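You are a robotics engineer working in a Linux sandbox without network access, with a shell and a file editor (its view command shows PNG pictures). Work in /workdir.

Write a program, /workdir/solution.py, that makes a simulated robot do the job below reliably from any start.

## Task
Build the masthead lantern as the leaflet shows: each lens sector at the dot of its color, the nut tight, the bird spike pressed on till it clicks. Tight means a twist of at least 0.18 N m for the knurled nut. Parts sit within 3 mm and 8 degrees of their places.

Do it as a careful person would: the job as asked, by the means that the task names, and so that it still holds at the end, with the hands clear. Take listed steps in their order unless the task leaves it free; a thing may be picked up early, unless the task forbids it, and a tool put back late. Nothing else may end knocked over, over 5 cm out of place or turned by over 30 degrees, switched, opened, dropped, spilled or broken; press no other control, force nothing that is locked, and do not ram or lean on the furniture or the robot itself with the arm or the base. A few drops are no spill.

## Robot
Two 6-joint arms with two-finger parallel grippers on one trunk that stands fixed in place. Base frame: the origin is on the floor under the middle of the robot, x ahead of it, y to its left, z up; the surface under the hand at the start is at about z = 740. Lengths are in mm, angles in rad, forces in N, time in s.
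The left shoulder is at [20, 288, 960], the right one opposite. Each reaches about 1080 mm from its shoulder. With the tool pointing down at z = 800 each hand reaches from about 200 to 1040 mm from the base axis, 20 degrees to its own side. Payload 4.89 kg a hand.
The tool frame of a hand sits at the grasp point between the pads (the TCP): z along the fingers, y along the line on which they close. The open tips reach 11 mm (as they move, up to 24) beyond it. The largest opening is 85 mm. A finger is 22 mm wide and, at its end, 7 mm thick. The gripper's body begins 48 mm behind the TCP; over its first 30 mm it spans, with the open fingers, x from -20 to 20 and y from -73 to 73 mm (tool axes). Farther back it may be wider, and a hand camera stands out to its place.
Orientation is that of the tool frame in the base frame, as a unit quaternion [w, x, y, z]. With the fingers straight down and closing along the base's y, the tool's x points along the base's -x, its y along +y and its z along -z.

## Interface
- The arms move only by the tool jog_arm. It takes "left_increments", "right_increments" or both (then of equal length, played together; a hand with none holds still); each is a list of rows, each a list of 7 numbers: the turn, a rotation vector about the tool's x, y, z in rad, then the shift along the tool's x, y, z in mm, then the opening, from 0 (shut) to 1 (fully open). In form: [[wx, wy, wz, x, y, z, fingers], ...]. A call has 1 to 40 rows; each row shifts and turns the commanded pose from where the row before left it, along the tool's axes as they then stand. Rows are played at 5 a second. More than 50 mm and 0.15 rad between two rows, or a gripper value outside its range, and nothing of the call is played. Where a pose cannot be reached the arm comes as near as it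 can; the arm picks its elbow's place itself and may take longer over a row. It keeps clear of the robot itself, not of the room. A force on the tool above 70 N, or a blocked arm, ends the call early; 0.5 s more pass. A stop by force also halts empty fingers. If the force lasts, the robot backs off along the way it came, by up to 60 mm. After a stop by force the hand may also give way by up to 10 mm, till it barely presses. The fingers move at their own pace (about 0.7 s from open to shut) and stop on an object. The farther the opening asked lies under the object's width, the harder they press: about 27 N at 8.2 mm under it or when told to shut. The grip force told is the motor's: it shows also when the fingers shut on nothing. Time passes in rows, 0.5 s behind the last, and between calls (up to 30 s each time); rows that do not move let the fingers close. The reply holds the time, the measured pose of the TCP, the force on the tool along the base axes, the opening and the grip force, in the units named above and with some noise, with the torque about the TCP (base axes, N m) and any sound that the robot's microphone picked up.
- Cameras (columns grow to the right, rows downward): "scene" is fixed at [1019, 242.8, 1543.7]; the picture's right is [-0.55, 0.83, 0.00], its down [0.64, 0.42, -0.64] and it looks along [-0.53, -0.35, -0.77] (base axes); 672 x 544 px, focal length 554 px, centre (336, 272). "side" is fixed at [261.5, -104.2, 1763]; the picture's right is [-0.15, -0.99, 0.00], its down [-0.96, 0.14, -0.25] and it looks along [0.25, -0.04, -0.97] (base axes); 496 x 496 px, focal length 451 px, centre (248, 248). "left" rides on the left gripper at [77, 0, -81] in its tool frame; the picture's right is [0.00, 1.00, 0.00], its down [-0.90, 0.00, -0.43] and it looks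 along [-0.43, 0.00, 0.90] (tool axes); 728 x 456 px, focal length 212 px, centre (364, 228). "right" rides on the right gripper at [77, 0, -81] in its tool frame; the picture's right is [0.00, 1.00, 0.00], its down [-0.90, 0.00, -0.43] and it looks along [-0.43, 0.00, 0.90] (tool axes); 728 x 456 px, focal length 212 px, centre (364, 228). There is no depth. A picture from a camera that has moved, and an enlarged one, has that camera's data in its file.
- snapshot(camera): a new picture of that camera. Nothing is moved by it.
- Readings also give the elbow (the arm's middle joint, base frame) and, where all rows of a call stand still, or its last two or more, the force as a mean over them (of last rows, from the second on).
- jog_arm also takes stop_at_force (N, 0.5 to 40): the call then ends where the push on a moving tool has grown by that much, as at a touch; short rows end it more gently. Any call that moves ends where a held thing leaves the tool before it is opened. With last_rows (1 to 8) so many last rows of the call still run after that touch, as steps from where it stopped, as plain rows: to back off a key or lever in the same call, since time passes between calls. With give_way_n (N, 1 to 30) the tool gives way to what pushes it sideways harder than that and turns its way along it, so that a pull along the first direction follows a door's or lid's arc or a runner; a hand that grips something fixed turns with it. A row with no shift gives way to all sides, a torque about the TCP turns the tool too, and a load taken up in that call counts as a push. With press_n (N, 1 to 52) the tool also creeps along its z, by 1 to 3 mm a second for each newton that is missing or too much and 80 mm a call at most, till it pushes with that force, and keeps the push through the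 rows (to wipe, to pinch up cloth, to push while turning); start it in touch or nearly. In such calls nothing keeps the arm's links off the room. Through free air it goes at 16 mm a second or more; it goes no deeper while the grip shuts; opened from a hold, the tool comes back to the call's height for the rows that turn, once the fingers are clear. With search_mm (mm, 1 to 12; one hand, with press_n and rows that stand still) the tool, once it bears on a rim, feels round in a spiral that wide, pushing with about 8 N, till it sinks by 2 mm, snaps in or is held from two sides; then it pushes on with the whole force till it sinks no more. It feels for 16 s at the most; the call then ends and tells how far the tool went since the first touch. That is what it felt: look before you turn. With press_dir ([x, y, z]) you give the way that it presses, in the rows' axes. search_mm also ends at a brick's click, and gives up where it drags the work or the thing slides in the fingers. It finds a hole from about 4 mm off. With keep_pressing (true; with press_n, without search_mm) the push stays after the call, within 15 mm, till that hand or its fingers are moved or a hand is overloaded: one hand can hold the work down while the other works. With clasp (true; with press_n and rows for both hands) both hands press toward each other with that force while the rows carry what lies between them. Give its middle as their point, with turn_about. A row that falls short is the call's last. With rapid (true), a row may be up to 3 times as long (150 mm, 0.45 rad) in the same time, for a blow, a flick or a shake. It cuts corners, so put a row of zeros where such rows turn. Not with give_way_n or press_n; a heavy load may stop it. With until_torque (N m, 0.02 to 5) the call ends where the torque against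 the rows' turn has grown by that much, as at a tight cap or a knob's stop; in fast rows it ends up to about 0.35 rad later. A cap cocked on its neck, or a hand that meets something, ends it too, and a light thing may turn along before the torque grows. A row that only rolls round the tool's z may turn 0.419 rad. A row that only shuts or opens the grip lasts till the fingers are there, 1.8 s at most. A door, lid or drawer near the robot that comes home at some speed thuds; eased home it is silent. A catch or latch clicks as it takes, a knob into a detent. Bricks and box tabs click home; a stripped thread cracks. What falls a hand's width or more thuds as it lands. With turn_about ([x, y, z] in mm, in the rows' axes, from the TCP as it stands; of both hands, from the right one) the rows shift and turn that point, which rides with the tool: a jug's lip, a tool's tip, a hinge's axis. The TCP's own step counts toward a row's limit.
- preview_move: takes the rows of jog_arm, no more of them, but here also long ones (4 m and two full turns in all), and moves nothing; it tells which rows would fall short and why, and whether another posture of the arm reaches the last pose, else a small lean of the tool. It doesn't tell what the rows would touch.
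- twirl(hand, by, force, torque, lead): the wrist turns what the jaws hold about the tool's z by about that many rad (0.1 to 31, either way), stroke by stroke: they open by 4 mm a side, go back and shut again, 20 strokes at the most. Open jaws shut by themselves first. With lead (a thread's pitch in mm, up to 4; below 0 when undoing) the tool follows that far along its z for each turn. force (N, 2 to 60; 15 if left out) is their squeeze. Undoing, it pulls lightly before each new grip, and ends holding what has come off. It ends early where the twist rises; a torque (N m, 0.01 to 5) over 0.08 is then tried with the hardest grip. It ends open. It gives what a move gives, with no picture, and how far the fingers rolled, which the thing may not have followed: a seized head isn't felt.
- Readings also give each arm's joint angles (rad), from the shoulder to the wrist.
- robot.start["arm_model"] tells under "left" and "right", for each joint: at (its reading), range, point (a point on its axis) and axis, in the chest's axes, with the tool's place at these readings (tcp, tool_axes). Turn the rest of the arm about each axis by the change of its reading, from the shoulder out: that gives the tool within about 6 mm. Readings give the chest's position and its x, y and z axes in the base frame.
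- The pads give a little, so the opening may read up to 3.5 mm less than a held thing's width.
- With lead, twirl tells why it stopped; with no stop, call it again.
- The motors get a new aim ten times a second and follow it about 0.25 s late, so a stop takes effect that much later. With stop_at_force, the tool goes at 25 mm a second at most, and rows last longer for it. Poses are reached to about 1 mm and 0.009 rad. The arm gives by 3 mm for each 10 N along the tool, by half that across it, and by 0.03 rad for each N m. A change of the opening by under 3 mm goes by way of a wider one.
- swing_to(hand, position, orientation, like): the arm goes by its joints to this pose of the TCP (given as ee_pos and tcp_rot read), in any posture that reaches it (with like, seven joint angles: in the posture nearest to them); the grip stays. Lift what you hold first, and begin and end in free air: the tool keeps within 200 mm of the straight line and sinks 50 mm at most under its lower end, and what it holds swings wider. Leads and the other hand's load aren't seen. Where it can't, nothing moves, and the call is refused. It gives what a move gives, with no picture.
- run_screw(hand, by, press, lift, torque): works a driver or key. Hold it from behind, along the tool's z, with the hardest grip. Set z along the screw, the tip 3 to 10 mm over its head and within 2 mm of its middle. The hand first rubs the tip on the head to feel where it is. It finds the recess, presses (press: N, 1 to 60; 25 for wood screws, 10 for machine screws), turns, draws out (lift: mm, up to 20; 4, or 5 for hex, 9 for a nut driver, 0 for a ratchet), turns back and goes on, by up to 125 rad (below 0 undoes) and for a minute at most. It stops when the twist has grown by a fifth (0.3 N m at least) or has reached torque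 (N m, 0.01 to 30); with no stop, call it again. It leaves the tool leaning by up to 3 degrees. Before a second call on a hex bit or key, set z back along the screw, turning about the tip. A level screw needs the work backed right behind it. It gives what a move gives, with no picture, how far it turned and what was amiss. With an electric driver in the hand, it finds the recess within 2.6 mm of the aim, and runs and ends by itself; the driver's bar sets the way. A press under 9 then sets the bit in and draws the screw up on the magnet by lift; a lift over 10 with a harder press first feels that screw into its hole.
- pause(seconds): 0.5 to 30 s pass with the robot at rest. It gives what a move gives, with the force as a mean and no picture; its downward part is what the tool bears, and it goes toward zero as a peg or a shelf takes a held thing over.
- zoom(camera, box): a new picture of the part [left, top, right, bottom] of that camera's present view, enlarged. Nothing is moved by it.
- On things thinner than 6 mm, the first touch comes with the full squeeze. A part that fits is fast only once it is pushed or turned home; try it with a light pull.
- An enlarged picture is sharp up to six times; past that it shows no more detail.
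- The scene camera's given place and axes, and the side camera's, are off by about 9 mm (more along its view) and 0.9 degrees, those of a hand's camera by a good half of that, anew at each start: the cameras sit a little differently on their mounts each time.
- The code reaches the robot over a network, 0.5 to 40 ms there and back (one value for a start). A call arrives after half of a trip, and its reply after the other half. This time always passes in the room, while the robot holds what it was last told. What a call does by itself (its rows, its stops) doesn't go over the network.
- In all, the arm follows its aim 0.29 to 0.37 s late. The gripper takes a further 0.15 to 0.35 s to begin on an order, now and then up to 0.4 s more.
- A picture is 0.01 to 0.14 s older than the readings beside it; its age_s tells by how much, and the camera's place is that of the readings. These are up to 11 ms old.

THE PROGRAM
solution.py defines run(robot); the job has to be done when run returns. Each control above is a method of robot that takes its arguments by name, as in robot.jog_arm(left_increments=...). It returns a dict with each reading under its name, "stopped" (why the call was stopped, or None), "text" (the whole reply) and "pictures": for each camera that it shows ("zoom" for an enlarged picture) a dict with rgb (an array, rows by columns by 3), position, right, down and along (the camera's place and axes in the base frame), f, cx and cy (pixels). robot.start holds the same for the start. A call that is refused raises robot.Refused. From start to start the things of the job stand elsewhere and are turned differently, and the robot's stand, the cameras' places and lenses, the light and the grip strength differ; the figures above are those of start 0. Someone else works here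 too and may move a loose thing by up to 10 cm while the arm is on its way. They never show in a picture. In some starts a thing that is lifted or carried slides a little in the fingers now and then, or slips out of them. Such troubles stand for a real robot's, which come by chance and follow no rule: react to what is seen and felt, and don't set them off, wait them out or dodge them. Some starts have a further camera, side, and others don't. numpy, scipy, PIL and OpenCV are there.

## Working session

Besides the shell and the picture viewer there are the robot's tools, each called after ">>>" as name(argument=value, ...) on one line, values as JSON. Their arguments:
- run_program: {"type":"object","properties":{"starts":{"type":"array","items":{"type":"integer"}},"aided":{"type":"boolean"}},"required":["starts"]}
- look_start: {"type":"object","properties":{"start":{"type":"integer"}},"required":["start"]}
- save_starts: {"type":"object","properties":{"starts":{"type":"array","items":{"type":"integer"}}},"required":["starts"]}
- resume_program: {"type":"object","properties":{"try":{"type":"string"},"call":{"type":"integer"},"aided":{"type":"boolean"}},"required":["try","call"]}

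Start 0 reads:
t: 0.0
left_ee_pos: [544.7, 132.5, 1048.4]
left_tcp_rot: [0.0, -0.001, 1.0, 0.0]
left_force: [-0.2, -0.4, -0.9]
left_torque: [-0.04, 0.02, 0.01]
left_width: 85.2
left_finger_force: 0.0
left_joint angles: [0.295, 0.155, 0.0, 1.646, 1.801, 1.571, 0.297]
left_elbow: [123.0, 392.4, 1383.0]
right_ee_pos: [563.5, -490.6, 1051.8]
right_tcp_rot: [0.0, 0.0, 1.0, 0.0]
right_force: [0.3, 0.6, -0.1]
right_torque: [0.01, 0.01, 0.0]
right_width: 85.2
right_finger_force: 0.1
right_joint angles: [-0.407, 0.021, 0.0, 1.784, 1.806, 1.571, -0.407]
right_elbow: [73.4, -416.1, 1383.7]
chest position: [0.0, -0.1, 959.9]
chest axes: [[1.0, 0.0004, 0.0], [-0.0004, 1.0, 0.0], [0.0, 0.0, 1.0]]
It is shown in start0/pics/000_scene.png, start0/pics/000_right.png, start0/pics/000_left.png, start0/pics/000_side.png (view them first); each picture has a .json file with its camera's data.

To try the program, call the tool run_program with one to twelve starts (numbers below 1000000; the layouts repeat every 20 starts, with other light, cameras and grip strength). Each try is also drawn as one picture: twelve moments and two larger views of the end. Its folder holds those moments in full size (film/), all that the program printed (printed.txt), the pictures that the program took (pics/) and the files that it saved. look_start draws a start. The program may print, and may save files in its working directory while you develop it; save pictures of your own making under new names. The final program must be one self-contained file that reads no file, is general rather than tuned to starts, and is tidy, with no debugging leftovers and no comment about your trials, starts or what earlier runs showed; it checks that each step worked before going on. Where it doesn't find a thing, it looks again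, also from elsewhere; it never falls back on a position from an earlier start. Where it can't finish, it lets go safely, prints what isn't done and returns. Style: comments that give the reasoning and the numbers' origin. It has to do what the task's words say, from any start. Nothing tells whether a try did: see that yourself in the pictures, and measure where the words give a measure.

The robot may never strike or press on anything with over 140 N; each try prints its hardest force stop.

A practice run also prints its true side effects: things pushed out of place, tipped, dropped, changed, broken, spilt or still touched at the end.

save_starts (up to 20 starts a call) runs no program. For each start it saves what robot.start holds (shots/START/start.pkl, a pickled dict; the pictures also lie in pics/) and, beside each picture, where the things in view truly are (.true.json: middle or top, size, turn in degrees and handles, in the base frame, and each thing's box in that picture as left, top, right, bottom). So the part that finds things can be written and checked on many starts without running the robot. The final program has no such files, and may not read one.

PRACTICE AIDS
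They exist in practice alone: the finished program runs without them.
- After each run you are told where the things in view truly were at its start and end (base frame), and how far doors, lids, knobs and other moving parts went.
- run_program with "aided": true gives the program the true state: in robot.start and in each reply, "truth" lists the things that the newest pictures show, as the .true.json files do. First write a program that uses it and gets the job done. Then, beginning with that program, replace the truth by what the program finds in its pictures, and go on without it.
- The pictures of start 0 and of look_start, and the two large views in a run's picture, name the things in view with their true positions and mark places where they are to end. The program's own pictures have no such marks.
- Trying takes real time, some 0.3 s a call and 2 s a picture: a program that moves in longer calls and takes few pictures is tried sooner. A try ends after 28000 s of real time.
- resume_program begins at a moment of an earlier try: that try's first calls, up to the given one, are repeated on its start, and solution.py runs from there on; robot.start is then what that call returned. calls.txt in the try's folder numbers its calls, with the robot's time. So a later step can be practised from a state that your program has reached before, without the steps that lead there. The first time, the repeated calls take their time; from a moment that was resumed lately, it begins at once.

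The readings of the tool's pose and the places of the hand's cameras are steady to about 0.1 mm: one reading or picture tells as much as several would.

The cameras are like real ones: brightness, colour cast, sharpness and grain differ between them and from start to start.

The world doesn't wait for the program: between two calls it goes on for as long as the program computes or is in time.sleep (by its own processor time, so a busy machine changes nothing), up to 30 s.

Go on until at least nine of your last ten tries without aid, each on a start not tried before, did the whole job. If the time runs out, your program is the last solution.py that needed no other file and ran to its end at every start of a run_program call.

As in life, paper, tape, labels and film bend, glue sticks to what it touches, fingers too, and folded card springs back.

```bash
cd /workdir; ls -laR . | head -50; cat start0/pics/*.json; nproc; free -g; python3 -V
```

```text
.:
total 16
drwxr-xr-x  4 agent agent 4096 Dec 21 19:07 .
drwxr-xr-x 22 root  root  4096 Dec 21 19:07 ..
drwxr-xr-x  2 agent agent 4096 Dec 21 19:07 pics
drwxr-xr-x  3 agent agent 4096 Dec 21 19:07 start0

./pics:
total 8
drwxr-xr-x 2 agent agent 4096 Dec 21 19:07 .
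drwxr-xr-x 4 agent agent 4096 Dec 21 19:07 ..

./start0:
total 12
drwxr-xr-x 3 agent agent 4096 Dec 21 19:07 .
drwxr-xr-x 4 agent agent 4096 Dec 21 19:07 ..
drwxr-xr-x 2 agent agent 4096 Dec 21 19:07 pics

./start0/pics:
total 1668
drwxr-xr-x 2 agent agent   4096 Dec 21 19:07 .
drwxr-xr-x 3 agent agent   4096 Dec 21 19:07 ..
-rw-r--r-- 1 agent agent    190 Jan  1  1970 000_left.json
-rw-r--r-- 1 agent agent 417820 Jan  1  1970 000_left.png
-rw-r--r-- 1 agent agent    193 Jan  1  1970 000_right.json
-rw-r--r-- 1 agent agent 392746 Jan  1  1970 000_right.png
-rw-r--r-- 1 agent agent    197 Jan  1  1970 000_scene.json
-rw-r--r-- 1 agent agent 533898 Jan  1  1970 000_scene.png
-rw-r--r-- 1 agent agent    198 Jan  1  1970 000_side.json
-rw-r--r-- 1 agent agent 331605 Jan  1  1970 000_side.png
{"position": [467.5, 132.5, 1129.7], "right": [0.0011, 1.0, 0.002], "down": [0.903, -0.0019, 0.4297], "along": [0.4297, 0.0012, -0.903], "f": 212.0, "cx": 364.0, "cy": 228.0, "age_s": 0.027}{"position": [486.3, -490.6, 1133.4], "right": [0.002, 1.0, 0.0024], "down": [0.9027, -0.0028, 0.4302], "along": [0.4302, 0.0014, -0.9027], "f": 212.0, "cx": 364.0, "cy": 228.0, "age_s": 0.028}{"position": [1019.0, 242.8, 1543.7], "right": [-0.5514, 0.8343, 0.0], "down": [0.6428, 0.4248, -0.6374], "along": [-0.5318, -0.3514, -0.7705], "f": 553.8, "cx": 336.0, "cy": 272.0, "age_s": 0.045}{"position": [261.5, -104.2, 1763.0], "right": [-0.1497, -0.9887, 0.0], "down": [-0.9567, 0.1448, -0.2526], "along": [0.2498, -0.0378, -0.9676], "f": 451.3, "cx": 248.0, "cy": 248.0, "age_s": 0.052}2
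               total        used        free      shared  buff/cache   available
Mem:               3           0           3           0           0           3
Swap:              0           0           0
Python 3.13.15
```

View /workdir/start0/pics/000_scene.png

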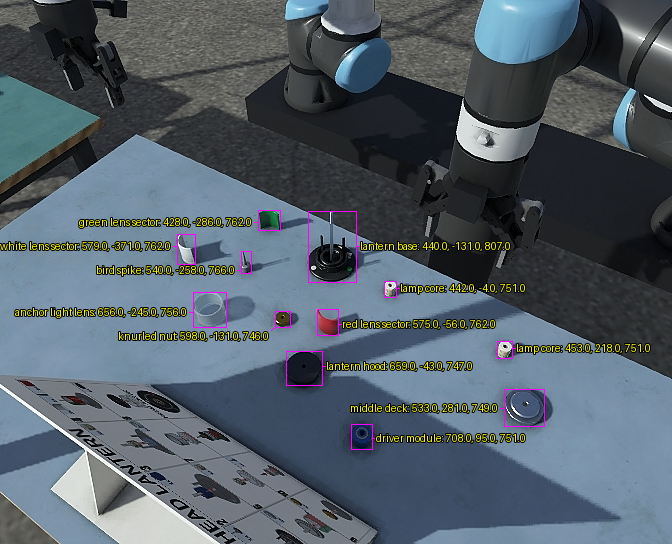

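View /workdir/start0/pics/000_right.png

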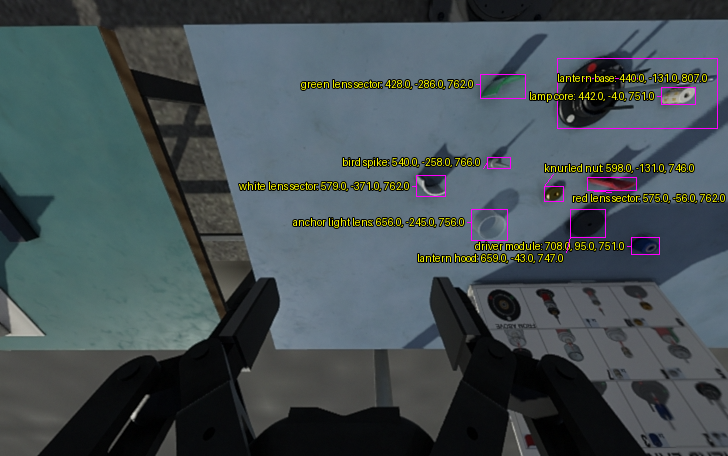

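View /workdir/start0/pics/000_left.png

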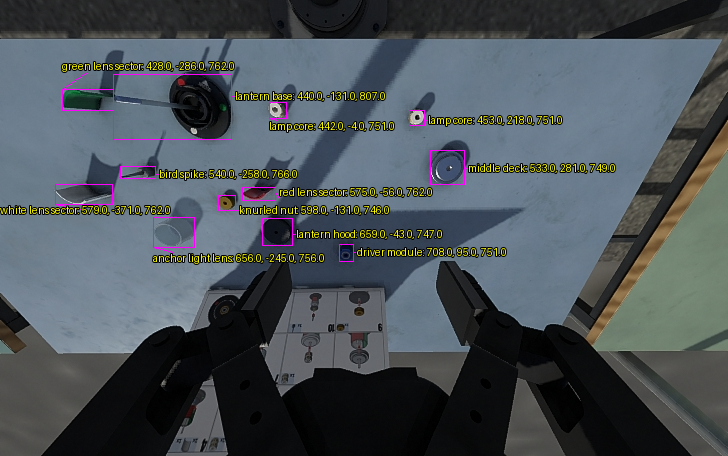

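View /workdir/start0/pics/000_side.png

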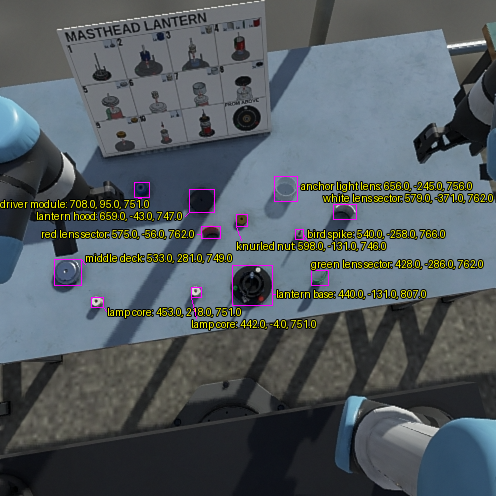

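>>> save_starts(starts=[0,1,2,3,4,5,6,7,8,9,10,11,12,13,14,15,16,17,18,19])

```text
shots/0: start.pkl, pics/000_scene.true.json, pics/000_right.true.json, pics/000_left.true.json, pics/000_side.true.json
shots/1: start.pkl, pics/000_scene.true.json, pics/000_right.true.json, pics/000_left.true.json, pics/000_side.true.json
shots/2: start.pkl, pics/000_scene.true.json, pics/000_right.true.json, pics/000_left.true.json, pics/000_side.true.json
shots/3: start.pkl, pics/000_scene.true.json, pics/000_right.true.json, pics/000_left.true.json, pics/000_side.true.json
shots/4: start.pkl, pics/000_scene.true.json, pics/000_right.true.json, pics/000_left.true.json, pics/000_side.true.json
shots/5: start.pkl, pics/000_scene.true.json, pics/000_right.true.json, pics/000_left.true.json, pics/000_side.true.json
shots/6: start.pkl, pics/000_scene.true.json, pics/000_right.true.json, pics/000_left.true.json, pics/000_side.true.json
shots/7: start.pkl, pics/000_scene.true.json, pics/000_right.true.json, pics/000_left.true.json, pics/000_side.true.json
shots/8: start.pkl, pics/000_scene.true.json, pics/000_right.true.json, pics/000_left.true.json, pics/000_side.true.json
shots/9: start.pkl, pics/000_scene.true.json, pics/000_right.true.json, pics/000_left.true.json, pics/000_side.true.json
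shots/10: start.pkl, pics/000_scene.true.json, pics/000_right.true.json, pics/000_left.true.json, pics/000_side.true.json
shots/11: start.pkl, pics/000_scene.true.json, pics/000_right.true.json, pics/000_left.true.json, pics/000_side.true.json
shots/12: start.pkl, pics/000_scene.true.json, pics/000_right.true.json, pics/000_left.true.json, pics/000_side.true.json
shots/13: start.pkl, pics/000_scene.true.json, pics/000_right.true.json, pics/000_left.true.json, pics/000_side.true.json
shots/14: start.pkl, pics/000_scene.true.json, pics/000_right.true.json, pics/000_left.true.json, pics/000_side.true.json
shots/15: start.pkl, pics/000_scene.true.json, pics/000_right.true.json, pics/000_left.true.json, pics/000_side.true.json
shots/16: start.pkl, pics/000_scene.true.json, pics/000_right.true.json, pics/000_left.true.json, pics/000_side.true.json
shots/17: start.pkl, pics/000_scene.true.json, pics/000_right.true.json, pics/000_left.true.json, pics/000_side.true.json
shots/18: start.pkl, pics/000_scene.true.json, pics/000_right.true.json, pics/000_left.true.json, pics/000_side.true.json
shots/19: start.pkl, pics/000_scene.true.json, pics/000_right.true.json, pics/000_left.true.json, pics/000_side.true.json
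```

```bash
cd /workdir; ls -R shots | head -40; cat shots/0/pics/*scene.true.json; python3 -c "
import pickle
d=pickle.load(open('shots/0/start.pkl','rb'))
for k,v in d.items():
    if k!='pictures': print(k,':',v)
"; pip list 2>/dev/null
```

```text
shots:
0
1
10
11
12
13
14
15
16
17
18
19
2
3
4
5
6
7
8
9

shots/0:
pics
start.pkl

shots/0/pics:
000_left.json
000_left.png
000_left.true.json
000_right.json
000_right.png
000_right.true.json
000_scene.json
000_scene.png
000_scene.true.json
000_side.json
000_side.png
000_side.true.json

{"time_s": 0.0, "things": [{"name": "lantern base", "centre": [440.0, -131.0, 807.0], "size": [92.0, 92.0, 134.0], "yaw": -121.0, "tilt": 0, "foot_top_z": [740.0, 874.0], "box": [308, 211, 356, 282]}, {"name": "red lens sector", "centre": [575.0, -56.0, 762.0], "size": [12.0, 41.0, 44.0], "yaw": 0.0, "tilt": 0, "foot_top_z": [740.0, 784.0], "box": [317, 309, 338, 335]}, {"name": "green lens sector", "centre": [428.0, -286.0, 762.0], "size": [12.0, 41.0, 44.0], "yaw": -151.0, "tilt": 0, "foot_top_z": [740.0, 784.0], "box": [258, 210, 280, 230]}, {"name": "white lens sector", "centre": [579.0, -371.0, 762.0], "size": [16.0, 47.0, 44.0], "yaw": -25.0, "tilt": 0, "foot_top_z": [740.0, 784.0], "box": [177, 234, 195, 264]}, {"name": "driver module", "centre": [708.0, 95.0, 751.0], "size": [30.0, 30.0, 22.0], "yaw": 16.0, "tilt": 0, "foot_top_z": [740.0, 762.0], "box": [351, 424, 372, 449]}, {"name": "lamp core", "centre": [453.0, 218.0, 751.0], "size": [20.0, 20.0, 22.0], "yaw": 71.0, "tilt": 0, "foot_top_z": [740.0, 762.0], "box": [497, 341, 512, 358]}, {"name": "lamp core", "centre": [442.0, -4.0, 751.0], "size": [20.0, 20.0, 22.0], "yaw": -146.0, "tilt": 0, "foot_top_z": [740.0, 762.0], "box": [384, 281, 396, 297]}, {"name": "middle deck", "centre":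 [533.0, 281.0, 749.0], "size": [58.0, 58.0, 19.0], "yaw": -105.0, "tilt": 0, "foot_top_z": [740.0, 759.0], "box": [504, 389, 544, 426]}, {"name": "anchor light lens", "centre": [656.0, -245.0, 756.0], "size": [52.0, 52.0, 33.0], "yaw": 105.0, "tilt": 0, "foot_top_z": [740.0, 773.0], "box": [193, 292, 226, 327]}, {"name": "lantern hood", "centre": [659.0, -43.0, 747.0], "size": [58.0, 58.0, 14.0], "yaw": 102.0, "tilt": 0, "foot_top_z": [740.0, 754.0], "box": [286, 351, 322, 385]}, {"name": "knurled nut", "centre": [598.0, -131.0, 746.0], "size": [26.0, 26.0, 11.0], "yaw": -155.0, "tilt": 0, "foot_top_z": [740.0, 751.0], "box": [275, 311, 290, 327]}, {"name": "bird spike", "centre": [540.0, -258.0, 766.0], "size": [18.0, 18.0, 52.0], "yaw": 109.0, "tilt": 0, "foot_top_z": [740.0, 792.0], "box": [241, 251, 251, 273]}]}stopped : None
text : t: 0.0
left_ee_pos: [544.7, 132.5, 1048.4]
left_tcp_rot: [0.0, -0.001, 1.0, 0.0]
left_force: [-0.2, -0.4, -0.9]
left_torque: [-0.04, 0.02, 0.01]
left_width: 85.2
left_finger_force: 0.0
left_joint angles: [0.295, 0.155, 0.0, 1.646, 1.801, 1.571, 0.297]
left_elbow: [123.0, 392.4, 1383.0]
right_ee_pos: [563.5, -490.6, 1051.8]
right_tcp_rot: [0.0, 0.0, 1.0, 0.0]
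right_force: [0.3, 0.6, -0.1]
right_torque: [0.01, 0.01, 0.0]
right_width: 85.2
right_finger_force: 0.1
right_joint angles: [-0.407, 0.021, 0.0, 1.784, 1.806, 1.571, -0.407]
right_elbow: [73.4, -416.1, 1383.7]
chest position: [0.0, -0.1, 959.9]
chest axes: [[1.0, 0.0004, 0.0], [-0.0004, 1.0, 0.0], [0.0, 0.0, 1.0]]
t : 0.0
left_ee_pos : [544.7, 132.5, 1048.4]
left_tcp_rot : [0.0, -0.001, 1.0, 0.0]
left_force : [-0.2, -0.4, -0.9]
left_torque : [-0.04, 0.02, 0.01]
left_width : 85.2
left_finger_force : 0.0
left_joint angles : [0.295, 0.155, 0.0, 1.646, 1.801, 1.571, 0.297]
left_elbow : [123.0, 392.4, 1383.0]
right_ee_pos : [563.5, -490.6, 1051.8]
right_tcp_rot : [0.0, 0.0, 1.0, 0.0]
right_force : [0.3, 0.6, -0.1]
right_torque : [0.01, 0.01, 0.0]
right_width : 85.2
right_finger_force : 0.1
right_joint angles : [-0.407, 0.021, 0.0, 1.784, 1.806, 1.571, -0.407]
right_elbow : [73.4, -416.1, 1383.7]
chest position : [0.0, -0.1, 959.9]
chest axes : [[1.0, 0.0004, 0.0], [-0.0004, 1.0, 0.0], [0.0, 0.0, 1.0]]
arm_model : {'left': {'at': [0.29531, 0.15533, 0.0, 1.64619, 1.80188, 1.57062, 0.29601], 'range': [[-2.96706, 2.96706], [-1.65806, 1.95477], [0.0, 0.0], [0.03491, 2.86234], [-1.15192, 4.76475], [-2.96706, 2.96706], [-3.05433, 3.05433]], 'point': [[60.0, 420.0, 0.0], [19.8, 288.0, 0.0], [19.8, 288.0, 0.0], [120.8, 394.2, 419.9], [485.9, 283.1, 330.3], [449.0, 161.6, 330.3], [544.7, 132.4, 230.3]], 'axis': [[0.0, 0.0, -1.0], [0.2911, 0.9567, 0.0], [0.0, 0.0, 0.0], [0.2911, 0.9567, 0.0], [-0.2911, -0.9567, 0.0], [0.9567, -0.2911, 0.0003], [-0.0003, 0.0003, 1.0]], 'slides': [False, False, False, False, False, False, False], 'tcp': [544.7, 132.4, 88.2], 'tool_axes': [[-1.0, -0.0006, -0.0003], [-0.0006, 1.0, -0.0003], [0.0003, -0.0003, -1.0]]}, 'right': {'at': [-0.40701, 0.02094, 0.0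, 1.78425, 1.80572, 1.57027, -0.40684], 'range': [[-2.96706, 2.96706], [-1.65806, 1.95477], [0.0, 0.0], [0.03491, 2.86234], [-1.15192, 4.76475], [-2.96706, 2.96706], [-3.05433, 3.05433]], 'point': [[60.0, -420.0, 0.0], [114.6, -293.3, 0.0], [114.6, -293.3, 0.0], [71.0, -417.1, 424.9], [421.1, -568.0, 333.8], [471.4, -451.4, 333.8], [563.3, -491.0, 233.9]], 'axis': [[0.0, 0.0, 1.0], [0.3959, 0.9183, 0.0], [0.0, 0.0, 0.0], [0.3959, 0.9183, 0.0], [-0.3959, -0.9183, 0.0], [-0.9183, 0.3959, -0.0005], [0.0006, 0.0002, -1.0]], 'slides': [False, False, False, False, False, False, False], 'tcp': [563.3, -490.9, 91.8], 'tool_axes': [[-1.0, 0.0002, -0.0006], [0.0002, 1.0, 0.0002], [0.0006, 0.0002, -1.0]]}}
```

```bash
cd /workdir; mkdir -p v dev; cat > dev/mont.py <<'E'
import sys
from PIL import Image, ImageDraw
def mont(files,out,cols=3,w=None):
    ims=[Image.open(f).convert('RGB') for f in files]
    if w: ims=[i.resize((w,int(i.height*w/i.width)),Image.LANCZOS) for i in ims]
    W=max(i.width for i in ims);H=max(i.height for i in ims)
    rows=(len(ims)+cols-1)//cols
    M=Image.new('RGB',(W*cols,H*rows))
    for k,i in enumerate(ims):
        M.paste(i,((k%cols)*W,(k//cols)*H))
        ImageDraw.Draw(M).text(((k%cols)*W+3,(k//cols)*H+3),files[k][-36:],fill=(255,255,0))
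    M.save(out)
if __name__=='__main__':
    mont(sys.argv[4:],sys.argv[1],int(sys.argv[2]),int(sys.argv[3]) or None)
E
python3 dev/mont.py v/a.png 4 496 $(for i in 0 1 2 3 4 5 6 7 8 9 10 11; do echo shots/$i/pics/000_side.png; done)
python3 dev/mont.py v/b.png 4 496 $(for i in 0 1 2 3 4 5 6 7 8 9 10 11; do echo shots/$i/pics/000_scene.png; done)
python3 - <<'E'
import json,pickle,numpy as np
for s in range(20):
    d=pickle.load(open(f'shots/{s}/start.pkl','rb'))
    T={}
    for c in ['scene','side','left','right']:
        for t in json.load(open(f'shots/{s}/pics/000_{c}.true.json'))['things']:
            T[(t['name'],tuple(t['centre']))]=t
    print(s,d['left_ee_pos'],d['right_ee_pos'],d['chest position'],d['chest axes'][0], {c:(round(p['f']),p['rgb'].shape[:2]) for c,p in d['pictures'].items()})
    print('    ',' '.join(f"{t['name'].replace(' lens sector','').replace('lantern ','')[:6]}({t['centre'][0]:.0f},{t['centre'][1]:.0f})" for t in T.values()), set(t['foot_top_z'][0] for t in T.values()))
    if s==0: S={t['name']:t['size'] for t in T.values()}
    for t in T.values():
        if S.get(t['name'])!=t['size'] or t['tilt']: print('   DIFF',t)
E
```

```text
0 [544.7, 132.5, 1048.4] [563.5, -490.6, 1051.8] [0.0, -0.1, 959.9] [1.0, 0.0004, 0.0] {'scene': (554, (544, 672)), 'right': (212, (456, 728)), 'left': (212, (456, 728)), 'side': (451, (496, 496))}
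     base(440,-131) red(575,-56) green(428,-286) white(579,-371) driver(708,95) lamp c(453,218) lamp c(442,-4) middle(533,281) anchor(656,-245) hood(659,-43) knurle(598,-131) bird s(540,-258) {740.0}
1 [642.5, 326.5, 987.3] [558.2, -218.5, 1080.2] [0.0, -0.1, 960.0] [1.0, 0.0, 0.0] {'scene': (747, (544, 672)), 'right': (212, (456, 728)), 'left': (212, (456, 728)), 'side': (480, (496, 496))}
     base(554,111) red(466,214) green(394,-62) white(515,-84) driver(422,21) lamp c(525,-7) lamp c(363,-273) middle(454,302) anchor(552,-173) hood(642,333) knurle(680,-35) bird s(679,41) leafle(849,76) {740.0}
   DIFF {'name': 'leaflet', 'centre': [849.0, 76.0, 873.0], 'size': [420.0, 193.0, 265.0], 'yaw': -99.0, 'tilt': 0, 'foot_top_z': [740.0, 1005.0], 'box': [395, 247, 658, 439]}
2 [598.9, -1.6, 990.1] [523.8, -580.4, 1021.1] [-0.0, -0.0, 960.1] [1.0, 0.0004, 0.0] {'scene': (730, (544, 672)), 'right': (212, (456, 728)), 'left': (212, (456, 728)), 'side': (569, (496, 496))}
     base(455,-189) red(247,-98) green(352,-190) white(343,-285) driver(289,-149) lamp c(340,191) lamp c(468,-276) middle(375,90) anchor(272,-285) hood(599,79) knurle(564,-255) bird s(622,-319) leafle(760,-37) {740.0}
   DIFF {'name': 'leaflet', 'centre': [760.0, -37.0, 873.0], 'size': [420.0, 193.0, 265.0], 'yaw': -91.0, 'tilt': 0, 'foot_top_z': [740.0, 1005.0], 'box': [505, 249, 728, 456]}
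3 [507.8, 237.5, 1079.3] [542.8, -140.3, 1063.1] [-0.0, 0.2, 960.1] [1.0, 0.0, 0.0] {'scene': (684, (544, 672)), 'right': (212, (456, 728)), 'left': (212, (456, 728)), 'side': (531, (496, 496))}
     base(571,155) red(570,253) green(457,-98) white(470,-167) driver(728,54) lamp c(411,250) lamp c(623,-179) middle(456,371) anchor(565,-27) hood(437,170) knurle(530,60) bird s(752,-119) leafle(880,-26) {740.0}
   DIFF {'name': 'leaflet', 'centre': [880.0, -26.0, 873.0], 'size': [420.0, 193.0, 265.0], 'yaw': -89.0, 'tilt': 0, 'foot_top_z': [740.0, 1005.0], 'box': [313, 274, 565, 456]}
4 [649.4, 145.2, 1026.9] [531.5, -324.0, 989.4] [-0.0, 0.0, 960.2] [1.0, 0.0004, 0.0] {'scene': (616, (544, 672)), 'right': (212, (456, 728)), 'left': (212, (456, 728)), 'side': (462, (496, 496))}
     base(348,14) red(300,271) green(447,42) white(391,-312) driver(332,191) lamp c(508,21) lamp c(290,-186) middle(434,294) anchor(384,-204) hood(528,122) knurle(550,-119) bird s(414,-88) leafle(703,-71) {740.0}
   DIFF {'name': 'leaflet', 'centre': [703.0, -71.0, 873.0], 'size': [420.0, 193.0, 265.0], 'yaw': -87.0, 'tilt': 0, 'foot_top_z': [740.0, 1005.0], 'box': [387, 222, 728, 456]}
5 [547.6, 120.7, 1087.7] [525.0, -383.5, 1037.1] [0.0, -0.1, 959.9] [1.0, 0.0004, 0.0] {'scene': (564, (544, 672)), 'right': (212, (456, 728)), 'left': (212, (456, 728)), 'side': (443, (496, 496))}
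     base(508,-64) red(468,103) green(536,-150) white(403,-370) driver(641,-90) lamp c(649,146) lamp c(635,63) middle(568,148) anchor(677,-196) hood(388,65) knurle(693,-30) bird s(667,-302) leafle(867,79) {740.0}
   DIFF {'name': 'leaflet', 'centre': [867.0, 79.0, 873.0], 'size': [420.0, 193.0, 265.0], 'yaw': -102.0, 'tilt': 0, 'foot_top_z': [740.0, 1005.0], 'box': [483, 272, 728, 456]}
6 [458.1, 384.8, 986.1] [559.8, -28.0, 1023.7] [-0.0, -0.0, 960.0] [1.0, 0.0, 0.0] {'scene': (747, (544, 672)), 'right': (212, (456, 728)), 'left': (212, (456, 728)), 'side': (460, (496, 496))}
     base(285,187) red(480,213) green(447,-95) white(397,-158) driver(414,14) lamp c(499,295) lamp c(309,89) middle(343,365) anchor(354,-50) hood(575,185) knurle(530,58) bird s(484,-139) leafle(798,205) {740.0}
   DIFF {'name': 'leaflet', 'centre': [798.0, 205.0, 873.0], 'size': [420.0, 193.0, 265.0], 'yaw': -93.0, 'tilt': 0, 'foot_top_z': [740.0, 1005.0], 'box': [372, 244, 720, 456]}
7 [560.0, 20.6, 1017.7] [512.2, -404.7, 987.8] [-0.0, 0.0, 960.3] [1.0, 0.0004, 0.0] {'scene': (624, (544, 672)), 'right': (212, (456, 728)), 'left': (212, (456, 728)), 'side': (681, (496, 496))}
     base(484,-179) red(405,5) green(357,-140) white(464,-335) driver(412,-77) lamp c(339,-83) lamp c(339,-189) middle(501,14) anchor(521,-348) hood(425,124) knurle(600,-285) bird s(594,-349) leafle(831,-178) {740.0}
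   DIFF {'name': 'leaflet', 'centre': [831.0, -178.0, 873.0], 'size': [420.0, 193.0, 265.0], 'yaw': -95.0, 'tilt': 0, 'foot_top_z': [740.0, 1005.0], 'box': [368, 285, 629, 456]}
8 [630.2, 350.7, 981.6] [619.1, -195.1, 986.7] [0.0, -0.1, 959.9] [1.0, 0.0, 0.0] {'scene': (606, (544, 672)), 'right': (212, (456, 728)), 'left': (212, (456, 728)), 'side': (467, (496, 496))}
     base(508,44) red(371,137) green(291,-77) white(292,-136) driver(474,152) lamp c(247,214) lamp c(260,7) middle(235,120) anchor(446,-148) hood(495,395) knurle(602,-137) bird s(379,-126) leafle(744,131) {740.0}
   DIFF {'name': 'leaflet', 'centre': [744.0, 131.0, 873.0], 'size': [420.0, 193.0, 265.0], 'yaw': -86.0, 'tilt': 0, 'foot_top_z': [740.0, 1005.0], 'box': [426, 196, 728, 456]}
9 [608.6, 221.6, 1007.8] [675.6, -261.3, 1068.3] [0.1, 0.1, 960.1] [1.0, 0.0, 0.0] {'scene': (573, (544, 672)), 'right': (212, (456, 728)), 'left': (212, (456, 728)), 'side': (459, (496, 496))}
     base(538,-13) red(405,169) green(371,-224) white(449,-248) driver(659,-2) lamp c(459,88) lamp c(387,60) middle(582,255) anchor(458,-159) hood(562,102) knurle(537,-123) bird s(650,-90) leafle(848,-41) {740.0}
   DIFF {'name': 'leaflet', 'centre': [848.0, -41.0, 873.0], 'size': [420.0, 193.0, 265.0], 'yaw': -92.0, 'tilt': 0, 'foot_top_z': [740.0, 1005.0], 'box': [367, 204, 713, 401]}
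10 [523.0, 201.7, 1054.0] [563.4, -243.5, 1083.9] [0.0, 0.1, 960.1] [1.0, 0.0, 0.0] {'scene': (747, (544, 672)), 'right': (212, (456, 728)), 'left': (212, (456, 728)), 'side': (491, (496, 496))}
     base(625,303) red(357,77) green(387,-109) white(511,-311) driver(543,55) lamp c(655,189) lamp c(351,-263) middle(430,160) anchor(647,-143) hood(536,-45) knurle(430,5) bird s(573,-277) leafle(824,-42) {740.0}
   DIFF {'name': 'leaflet', 'centre': [824.0, -42.0, 873.0], 'size': [420.0, 193.0, 265.0], 'yaw': -88.0, 'tilt': 0, 'foot_top_z': [740.0, 1005.0], 'box': [359, 243, 646, 424]}
11 [669.1, 181.4, 990.2] [637.4, -427.6, 1035.5] [0.0, -0.1, 960.1] [1.0, 0.0, 0.0] {'scene': (747, (544, 672)), 'right': (212, (456, 728)), 'left': (212, (456, 728)), 'side': (494, (496, 496))}
     base(526,-40) red(506,196) green(465,-185) white(383,-354) driver(680,10) lamp c(410,-75) lamp c(358,-208) middle(454,274) anchor(542,-213) hood(654,212) knurle(679,-65) bird s(769,-190) leafle(842,76) {740.0}
   DIFF {'name': 'leaflet', 'centre': [842.0, 76.0, 873.0], 'size': [420.0, 193.0, 265.0], 'yaw': -82.0, 'tilt': 0, 'foot_top_z': [740.0, 1005.0], 'box': [497, 216, 728, 444]}
12 [538.8, 154.8, 982.2] [533.6, -285.7, 1010.7] [0.2, 0.0, 960.0] [1.0, 0.0, 0.0] {'scene': (747, (544, 672)), 'right': (212, (456, 728)), 'left': (212, (456, 728)), 'side': (511, (496, 496))}
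     base(303,-25) red(389,46) green(377,-77) white(334,-226) driver(487,-250) lamp c(236,123) lamp c(483,24) middle(431,219) anchor(297,-340) hood(613,136) knurle(391,-152) bird s(560,-191) leafle(701,-127) {740.0}
   DIFF {'name': 'leaflet', 'centre': [701.0, -127.0, 873.0], 'size': [420.0, 193.0, 265.0], 'yaw': -87.0, 'tilt': 0, 'foot_top_z': [740.0, 1005.0], 'box': [321, 217, 728, 456]}
13 [555.8, 71.7, 1036.3] [598.6, -421.8, 1080.5] [0.0, -0.1, 960.0] [1.0, 0.0, 0.0] {'scene': (608, (544, 672)), 'right': (212, (456, 728)), 'left': (212, (456, 728)), 'side': (681, (496, 496))}
     base(645,-71) red(492,52) green(402,-224) white(433,-399) driver(555,112) lamp c(601,61) lamp c(581,-165) middle(632,175) anchor(548,-318) hood(490,-39) knurle(678,-189) bird s(660,-360) leafle(899,-1) {740.0}
   DIFF {'name': 'leaflet', 'centre': [899.0, -1.0, 873.0], 'size': [420.0, 193.0, 265.0], 'yaw': -80.0, 'tilt': 0, 'foot_top_z': [740.0, 1005.0], 'box': [445, 247, 728, 444]}
14 [581.7, 278.8, 1012.9] [617.9, -281.6, 1015.3] [-0.1, 0.1, 960.0] [1.0, 0.0, 0.0] {'scene': (747, (544, 672)), 'right': (212, (456, 728)), 'left': (212, (456, 728)), 'side': (513, (496, 496))}
     base(418,109) red(295,21) green(424,-67) white(251,-262) driver(429,204) lamp c(485,254) lamp c(366,-219) middle(343,239) anchor(385,-151) hood(611,303) knurle(358,-66) bird s(440,-303) leafle(760,-2) {740.0}
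   DIFF {'name': 'leaflet', 'centre': [760.0, -2.0, 873.0], 'size': [420.0, 193.0, 265.0], 'yaw': -97.0, 'tilt': 0, 'foot_top_z': [740.0, 1005.0], 'box': [394, 190, 728, 444]}
15 [515.1, 327.7, 1007.2] [636.1, -181.1, 1068.0] [0.0, -0.0, 959.9] [1.0, 0.0, 0.0] {'scene': (747, (544, 672)), 'right': (212, (456, 728)), 'left': (212, (456, 728)), 'side': (453, (496, 496))}
     base(581,29) red(292,249) green(426,75) white(298,-175) driver(486,122) lamp c(374,50) lamp c(506,224) middle(304,395) anchor(455,-258) hood(339,174) knurle(470,-137) bird s(383,-112) leafle(777,112) {740.0}
   DIFF {'name': 'leaflet', 'centre': [777.0, 112.0, 873.0], 'size': [420.0, 193.0, 265.0], 'yaw': -98.0, 'tilt': 0, 'foot_top_z': [740.0, 1005.0], 'box': [392, 184, 728, 403]}
16 [511.3, 410.6, 1060.7] [552.2, -96.6, 1079.3] [-0.1, 0.0, 959.8] [1.0, 0.0, 0.0] {'scene': (617, (544, 672)), 'right': (212, (456, 728)), 'left': (212, (456, 728)), 'side': (501, (496, 496))}
     base(495,263) red(261,233) green(377,71) white(297,-78) driver(471,453) lamp c(271,314) lamp c(383,-153) middle(365,356) anchor(401,-6) hood(345,237) knurle(475,-66) bird s(536,-157) leafle(746,33) {740.0}
   DIFF {'name': 'leaflet', 'centre': [746.0, 33.0, 873.0], 'size': [420.0, 193.0, 265.0], 'yaw': -92.0, 'tilt': 0, 'foot_top_z': [740.0, 1005.0], 'box': [307, 215, 589, 400]}
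17 [595.1, 361.9, 994.3] [536.8, -160.9, 1027.3] [0.0, -0.2, 959.8] [1.0, 0.0, 0.0] {'scene': (567, (544, 672)), 'right': (212, (456, 728)), 'left': (212, (456, 728)), 'side': (516, (496, 496))}
     base(544,173) red(408,58) green(500,-79) white(362,-165) driver(384,-87) lamp c(468,45) lamp c(314,-106) middle(599,326) anchor(457,-206) hood(406,158) knurle(549,-32) bird s(534,-295) leafle(770,-66) {740.0}
   DIFF {'name': 'leaflet', 'centre': [770.0, -66.0, 873.0], 'size': [420.0, 193.0, 265.0], 'yaw': -89.0, 'tilt': 0, 'foot_top_z': [740.0, 1005.0], 'box': [281, 245, 567, 456]}
18 [531.0, 389.7, 1070.4] [541.3, -145.0, 1082.6] [0.2, -0.0, 960.0] [1.0, 0.0, 0.0] {'scene': (747, (544, 672)), 'right': (212, (456, 728)), 'left': (212, (456, 728)), 'side': (448, (496, 496))}
     base(515,174) red(315,-47) green(248,18) white(294,-147) driver(298,266) lamp c(460,334) lamp c(323,18) middle(348,398) anchor(409,-68) hood(390,119) knurle(468,5) bird s(582,-176) leafle(761,54) {740.0}
   DIFF {'name': 'leaflet', 'centre': [761.0, 54.0, 873.0], 'size': [420.0, 193.0, 265.0], 'yaw': -86.0, 'tilt': 0, 'foot_top_z': [740.0, 1005.0], 'box': [356, 225, 676, 421]}
19 [538.1, 157.8, 1074.7] [685.9, -365.4, 983.6] [0.0, -0.1, 960.0] [1.0, 0.0, 0.0] {'scene': (747, (544, 672)), 'right': (212, (456, 728)), 'left': (212, (456, 728)), 'side': (423, (496, 496))}
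     base(669,-20) red(454,101) green(453,-207) white(542,-385) driver(512,272) lamp c(567,57) lamp c(543,-26) middle(462,-75) anchor(555,-257) hood(541,147) knurle(582,-145) bird s(640,-136) {740.0}
```

View /workdir/v/a.png

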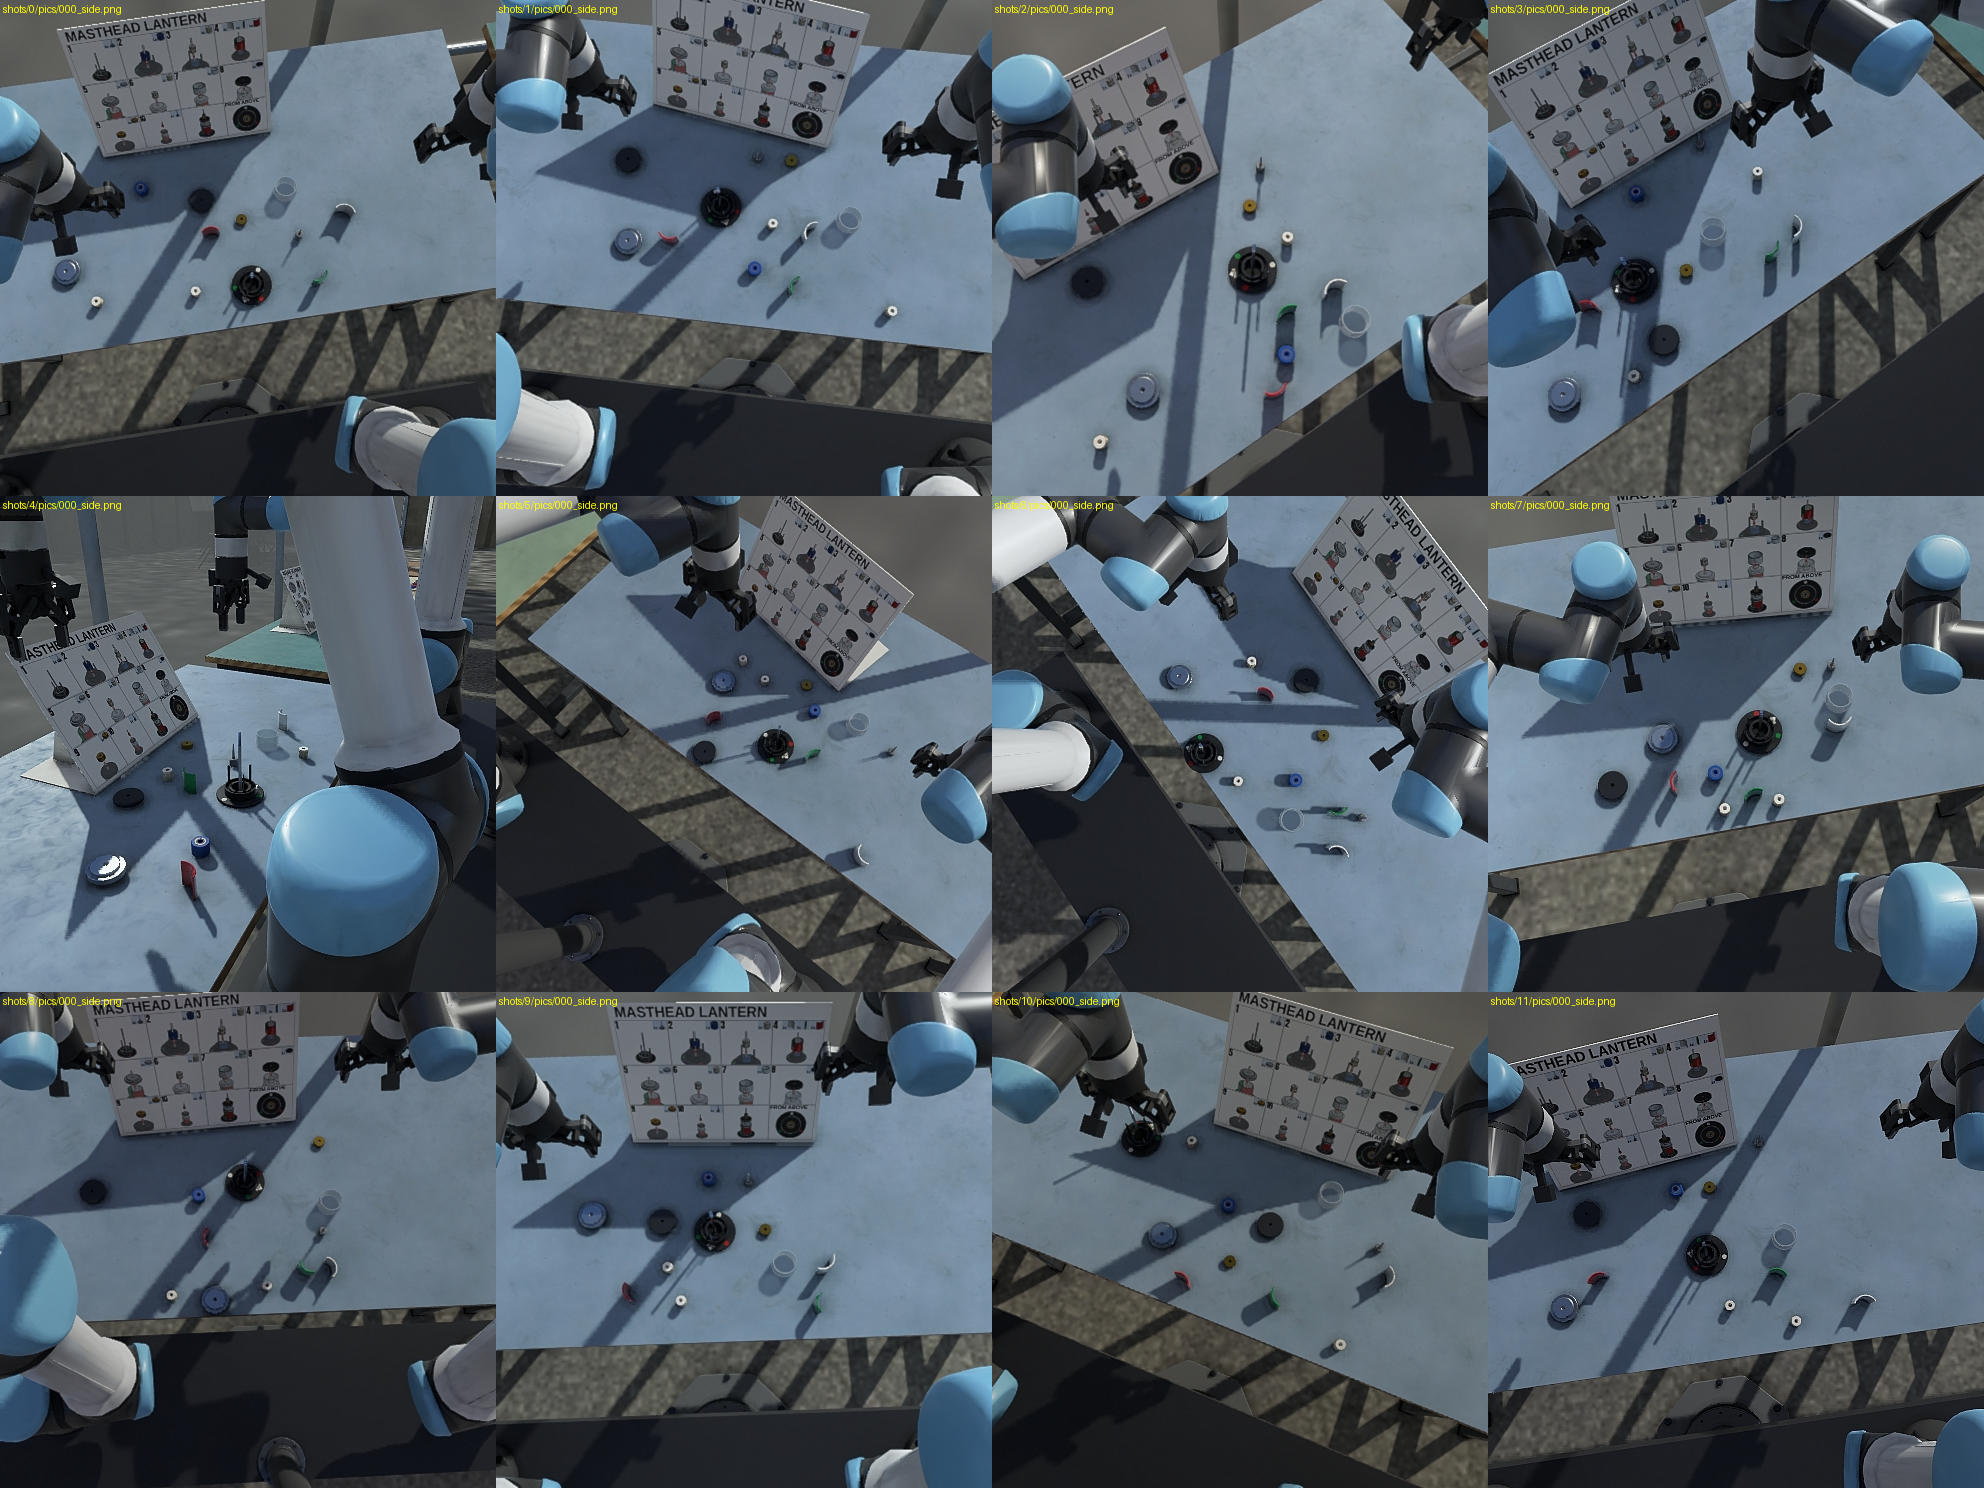

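View /workdir/v/b.png

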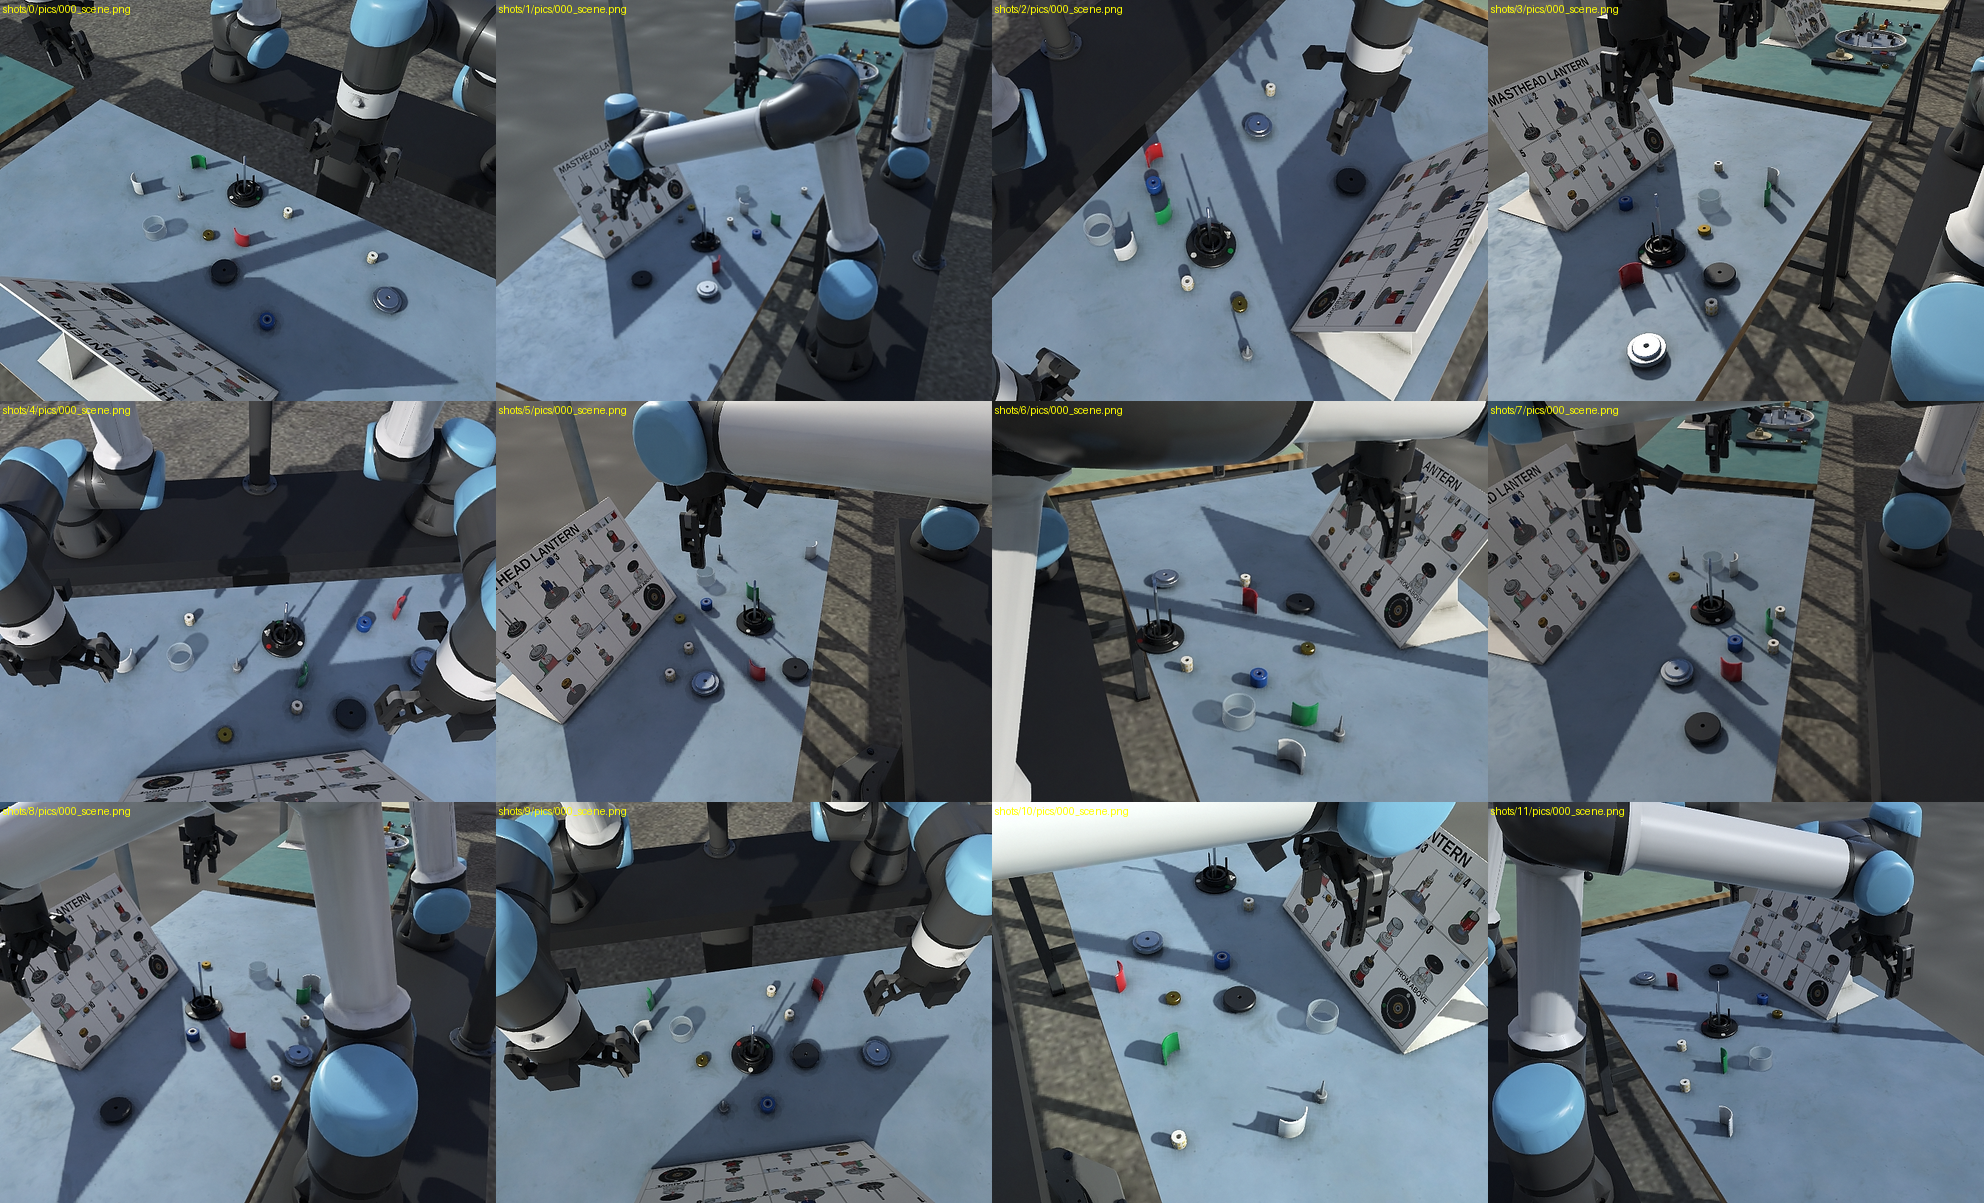

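```bash
cd /workdir; cat > solution.py <<'E'
import numpy as np
from PIL import Image
def run(robot):
    print(robot.start.get('truth'))
    k=0
    for box in ([120,5,230,85],[215,5,325,85],[125,70,235,150],[215,70,325,150]):
        r=robot.zoom(camera='side',box=box)
        p=r['pictures']['zoom']
        print(r['text'],p['rgb'].shape,{k:v for k,v in p.items() if k!='rgb'})
        Image.fromarray(p['rgb']).save(f'z{k}.png');k+=1
E
```

```text
(no output)
```

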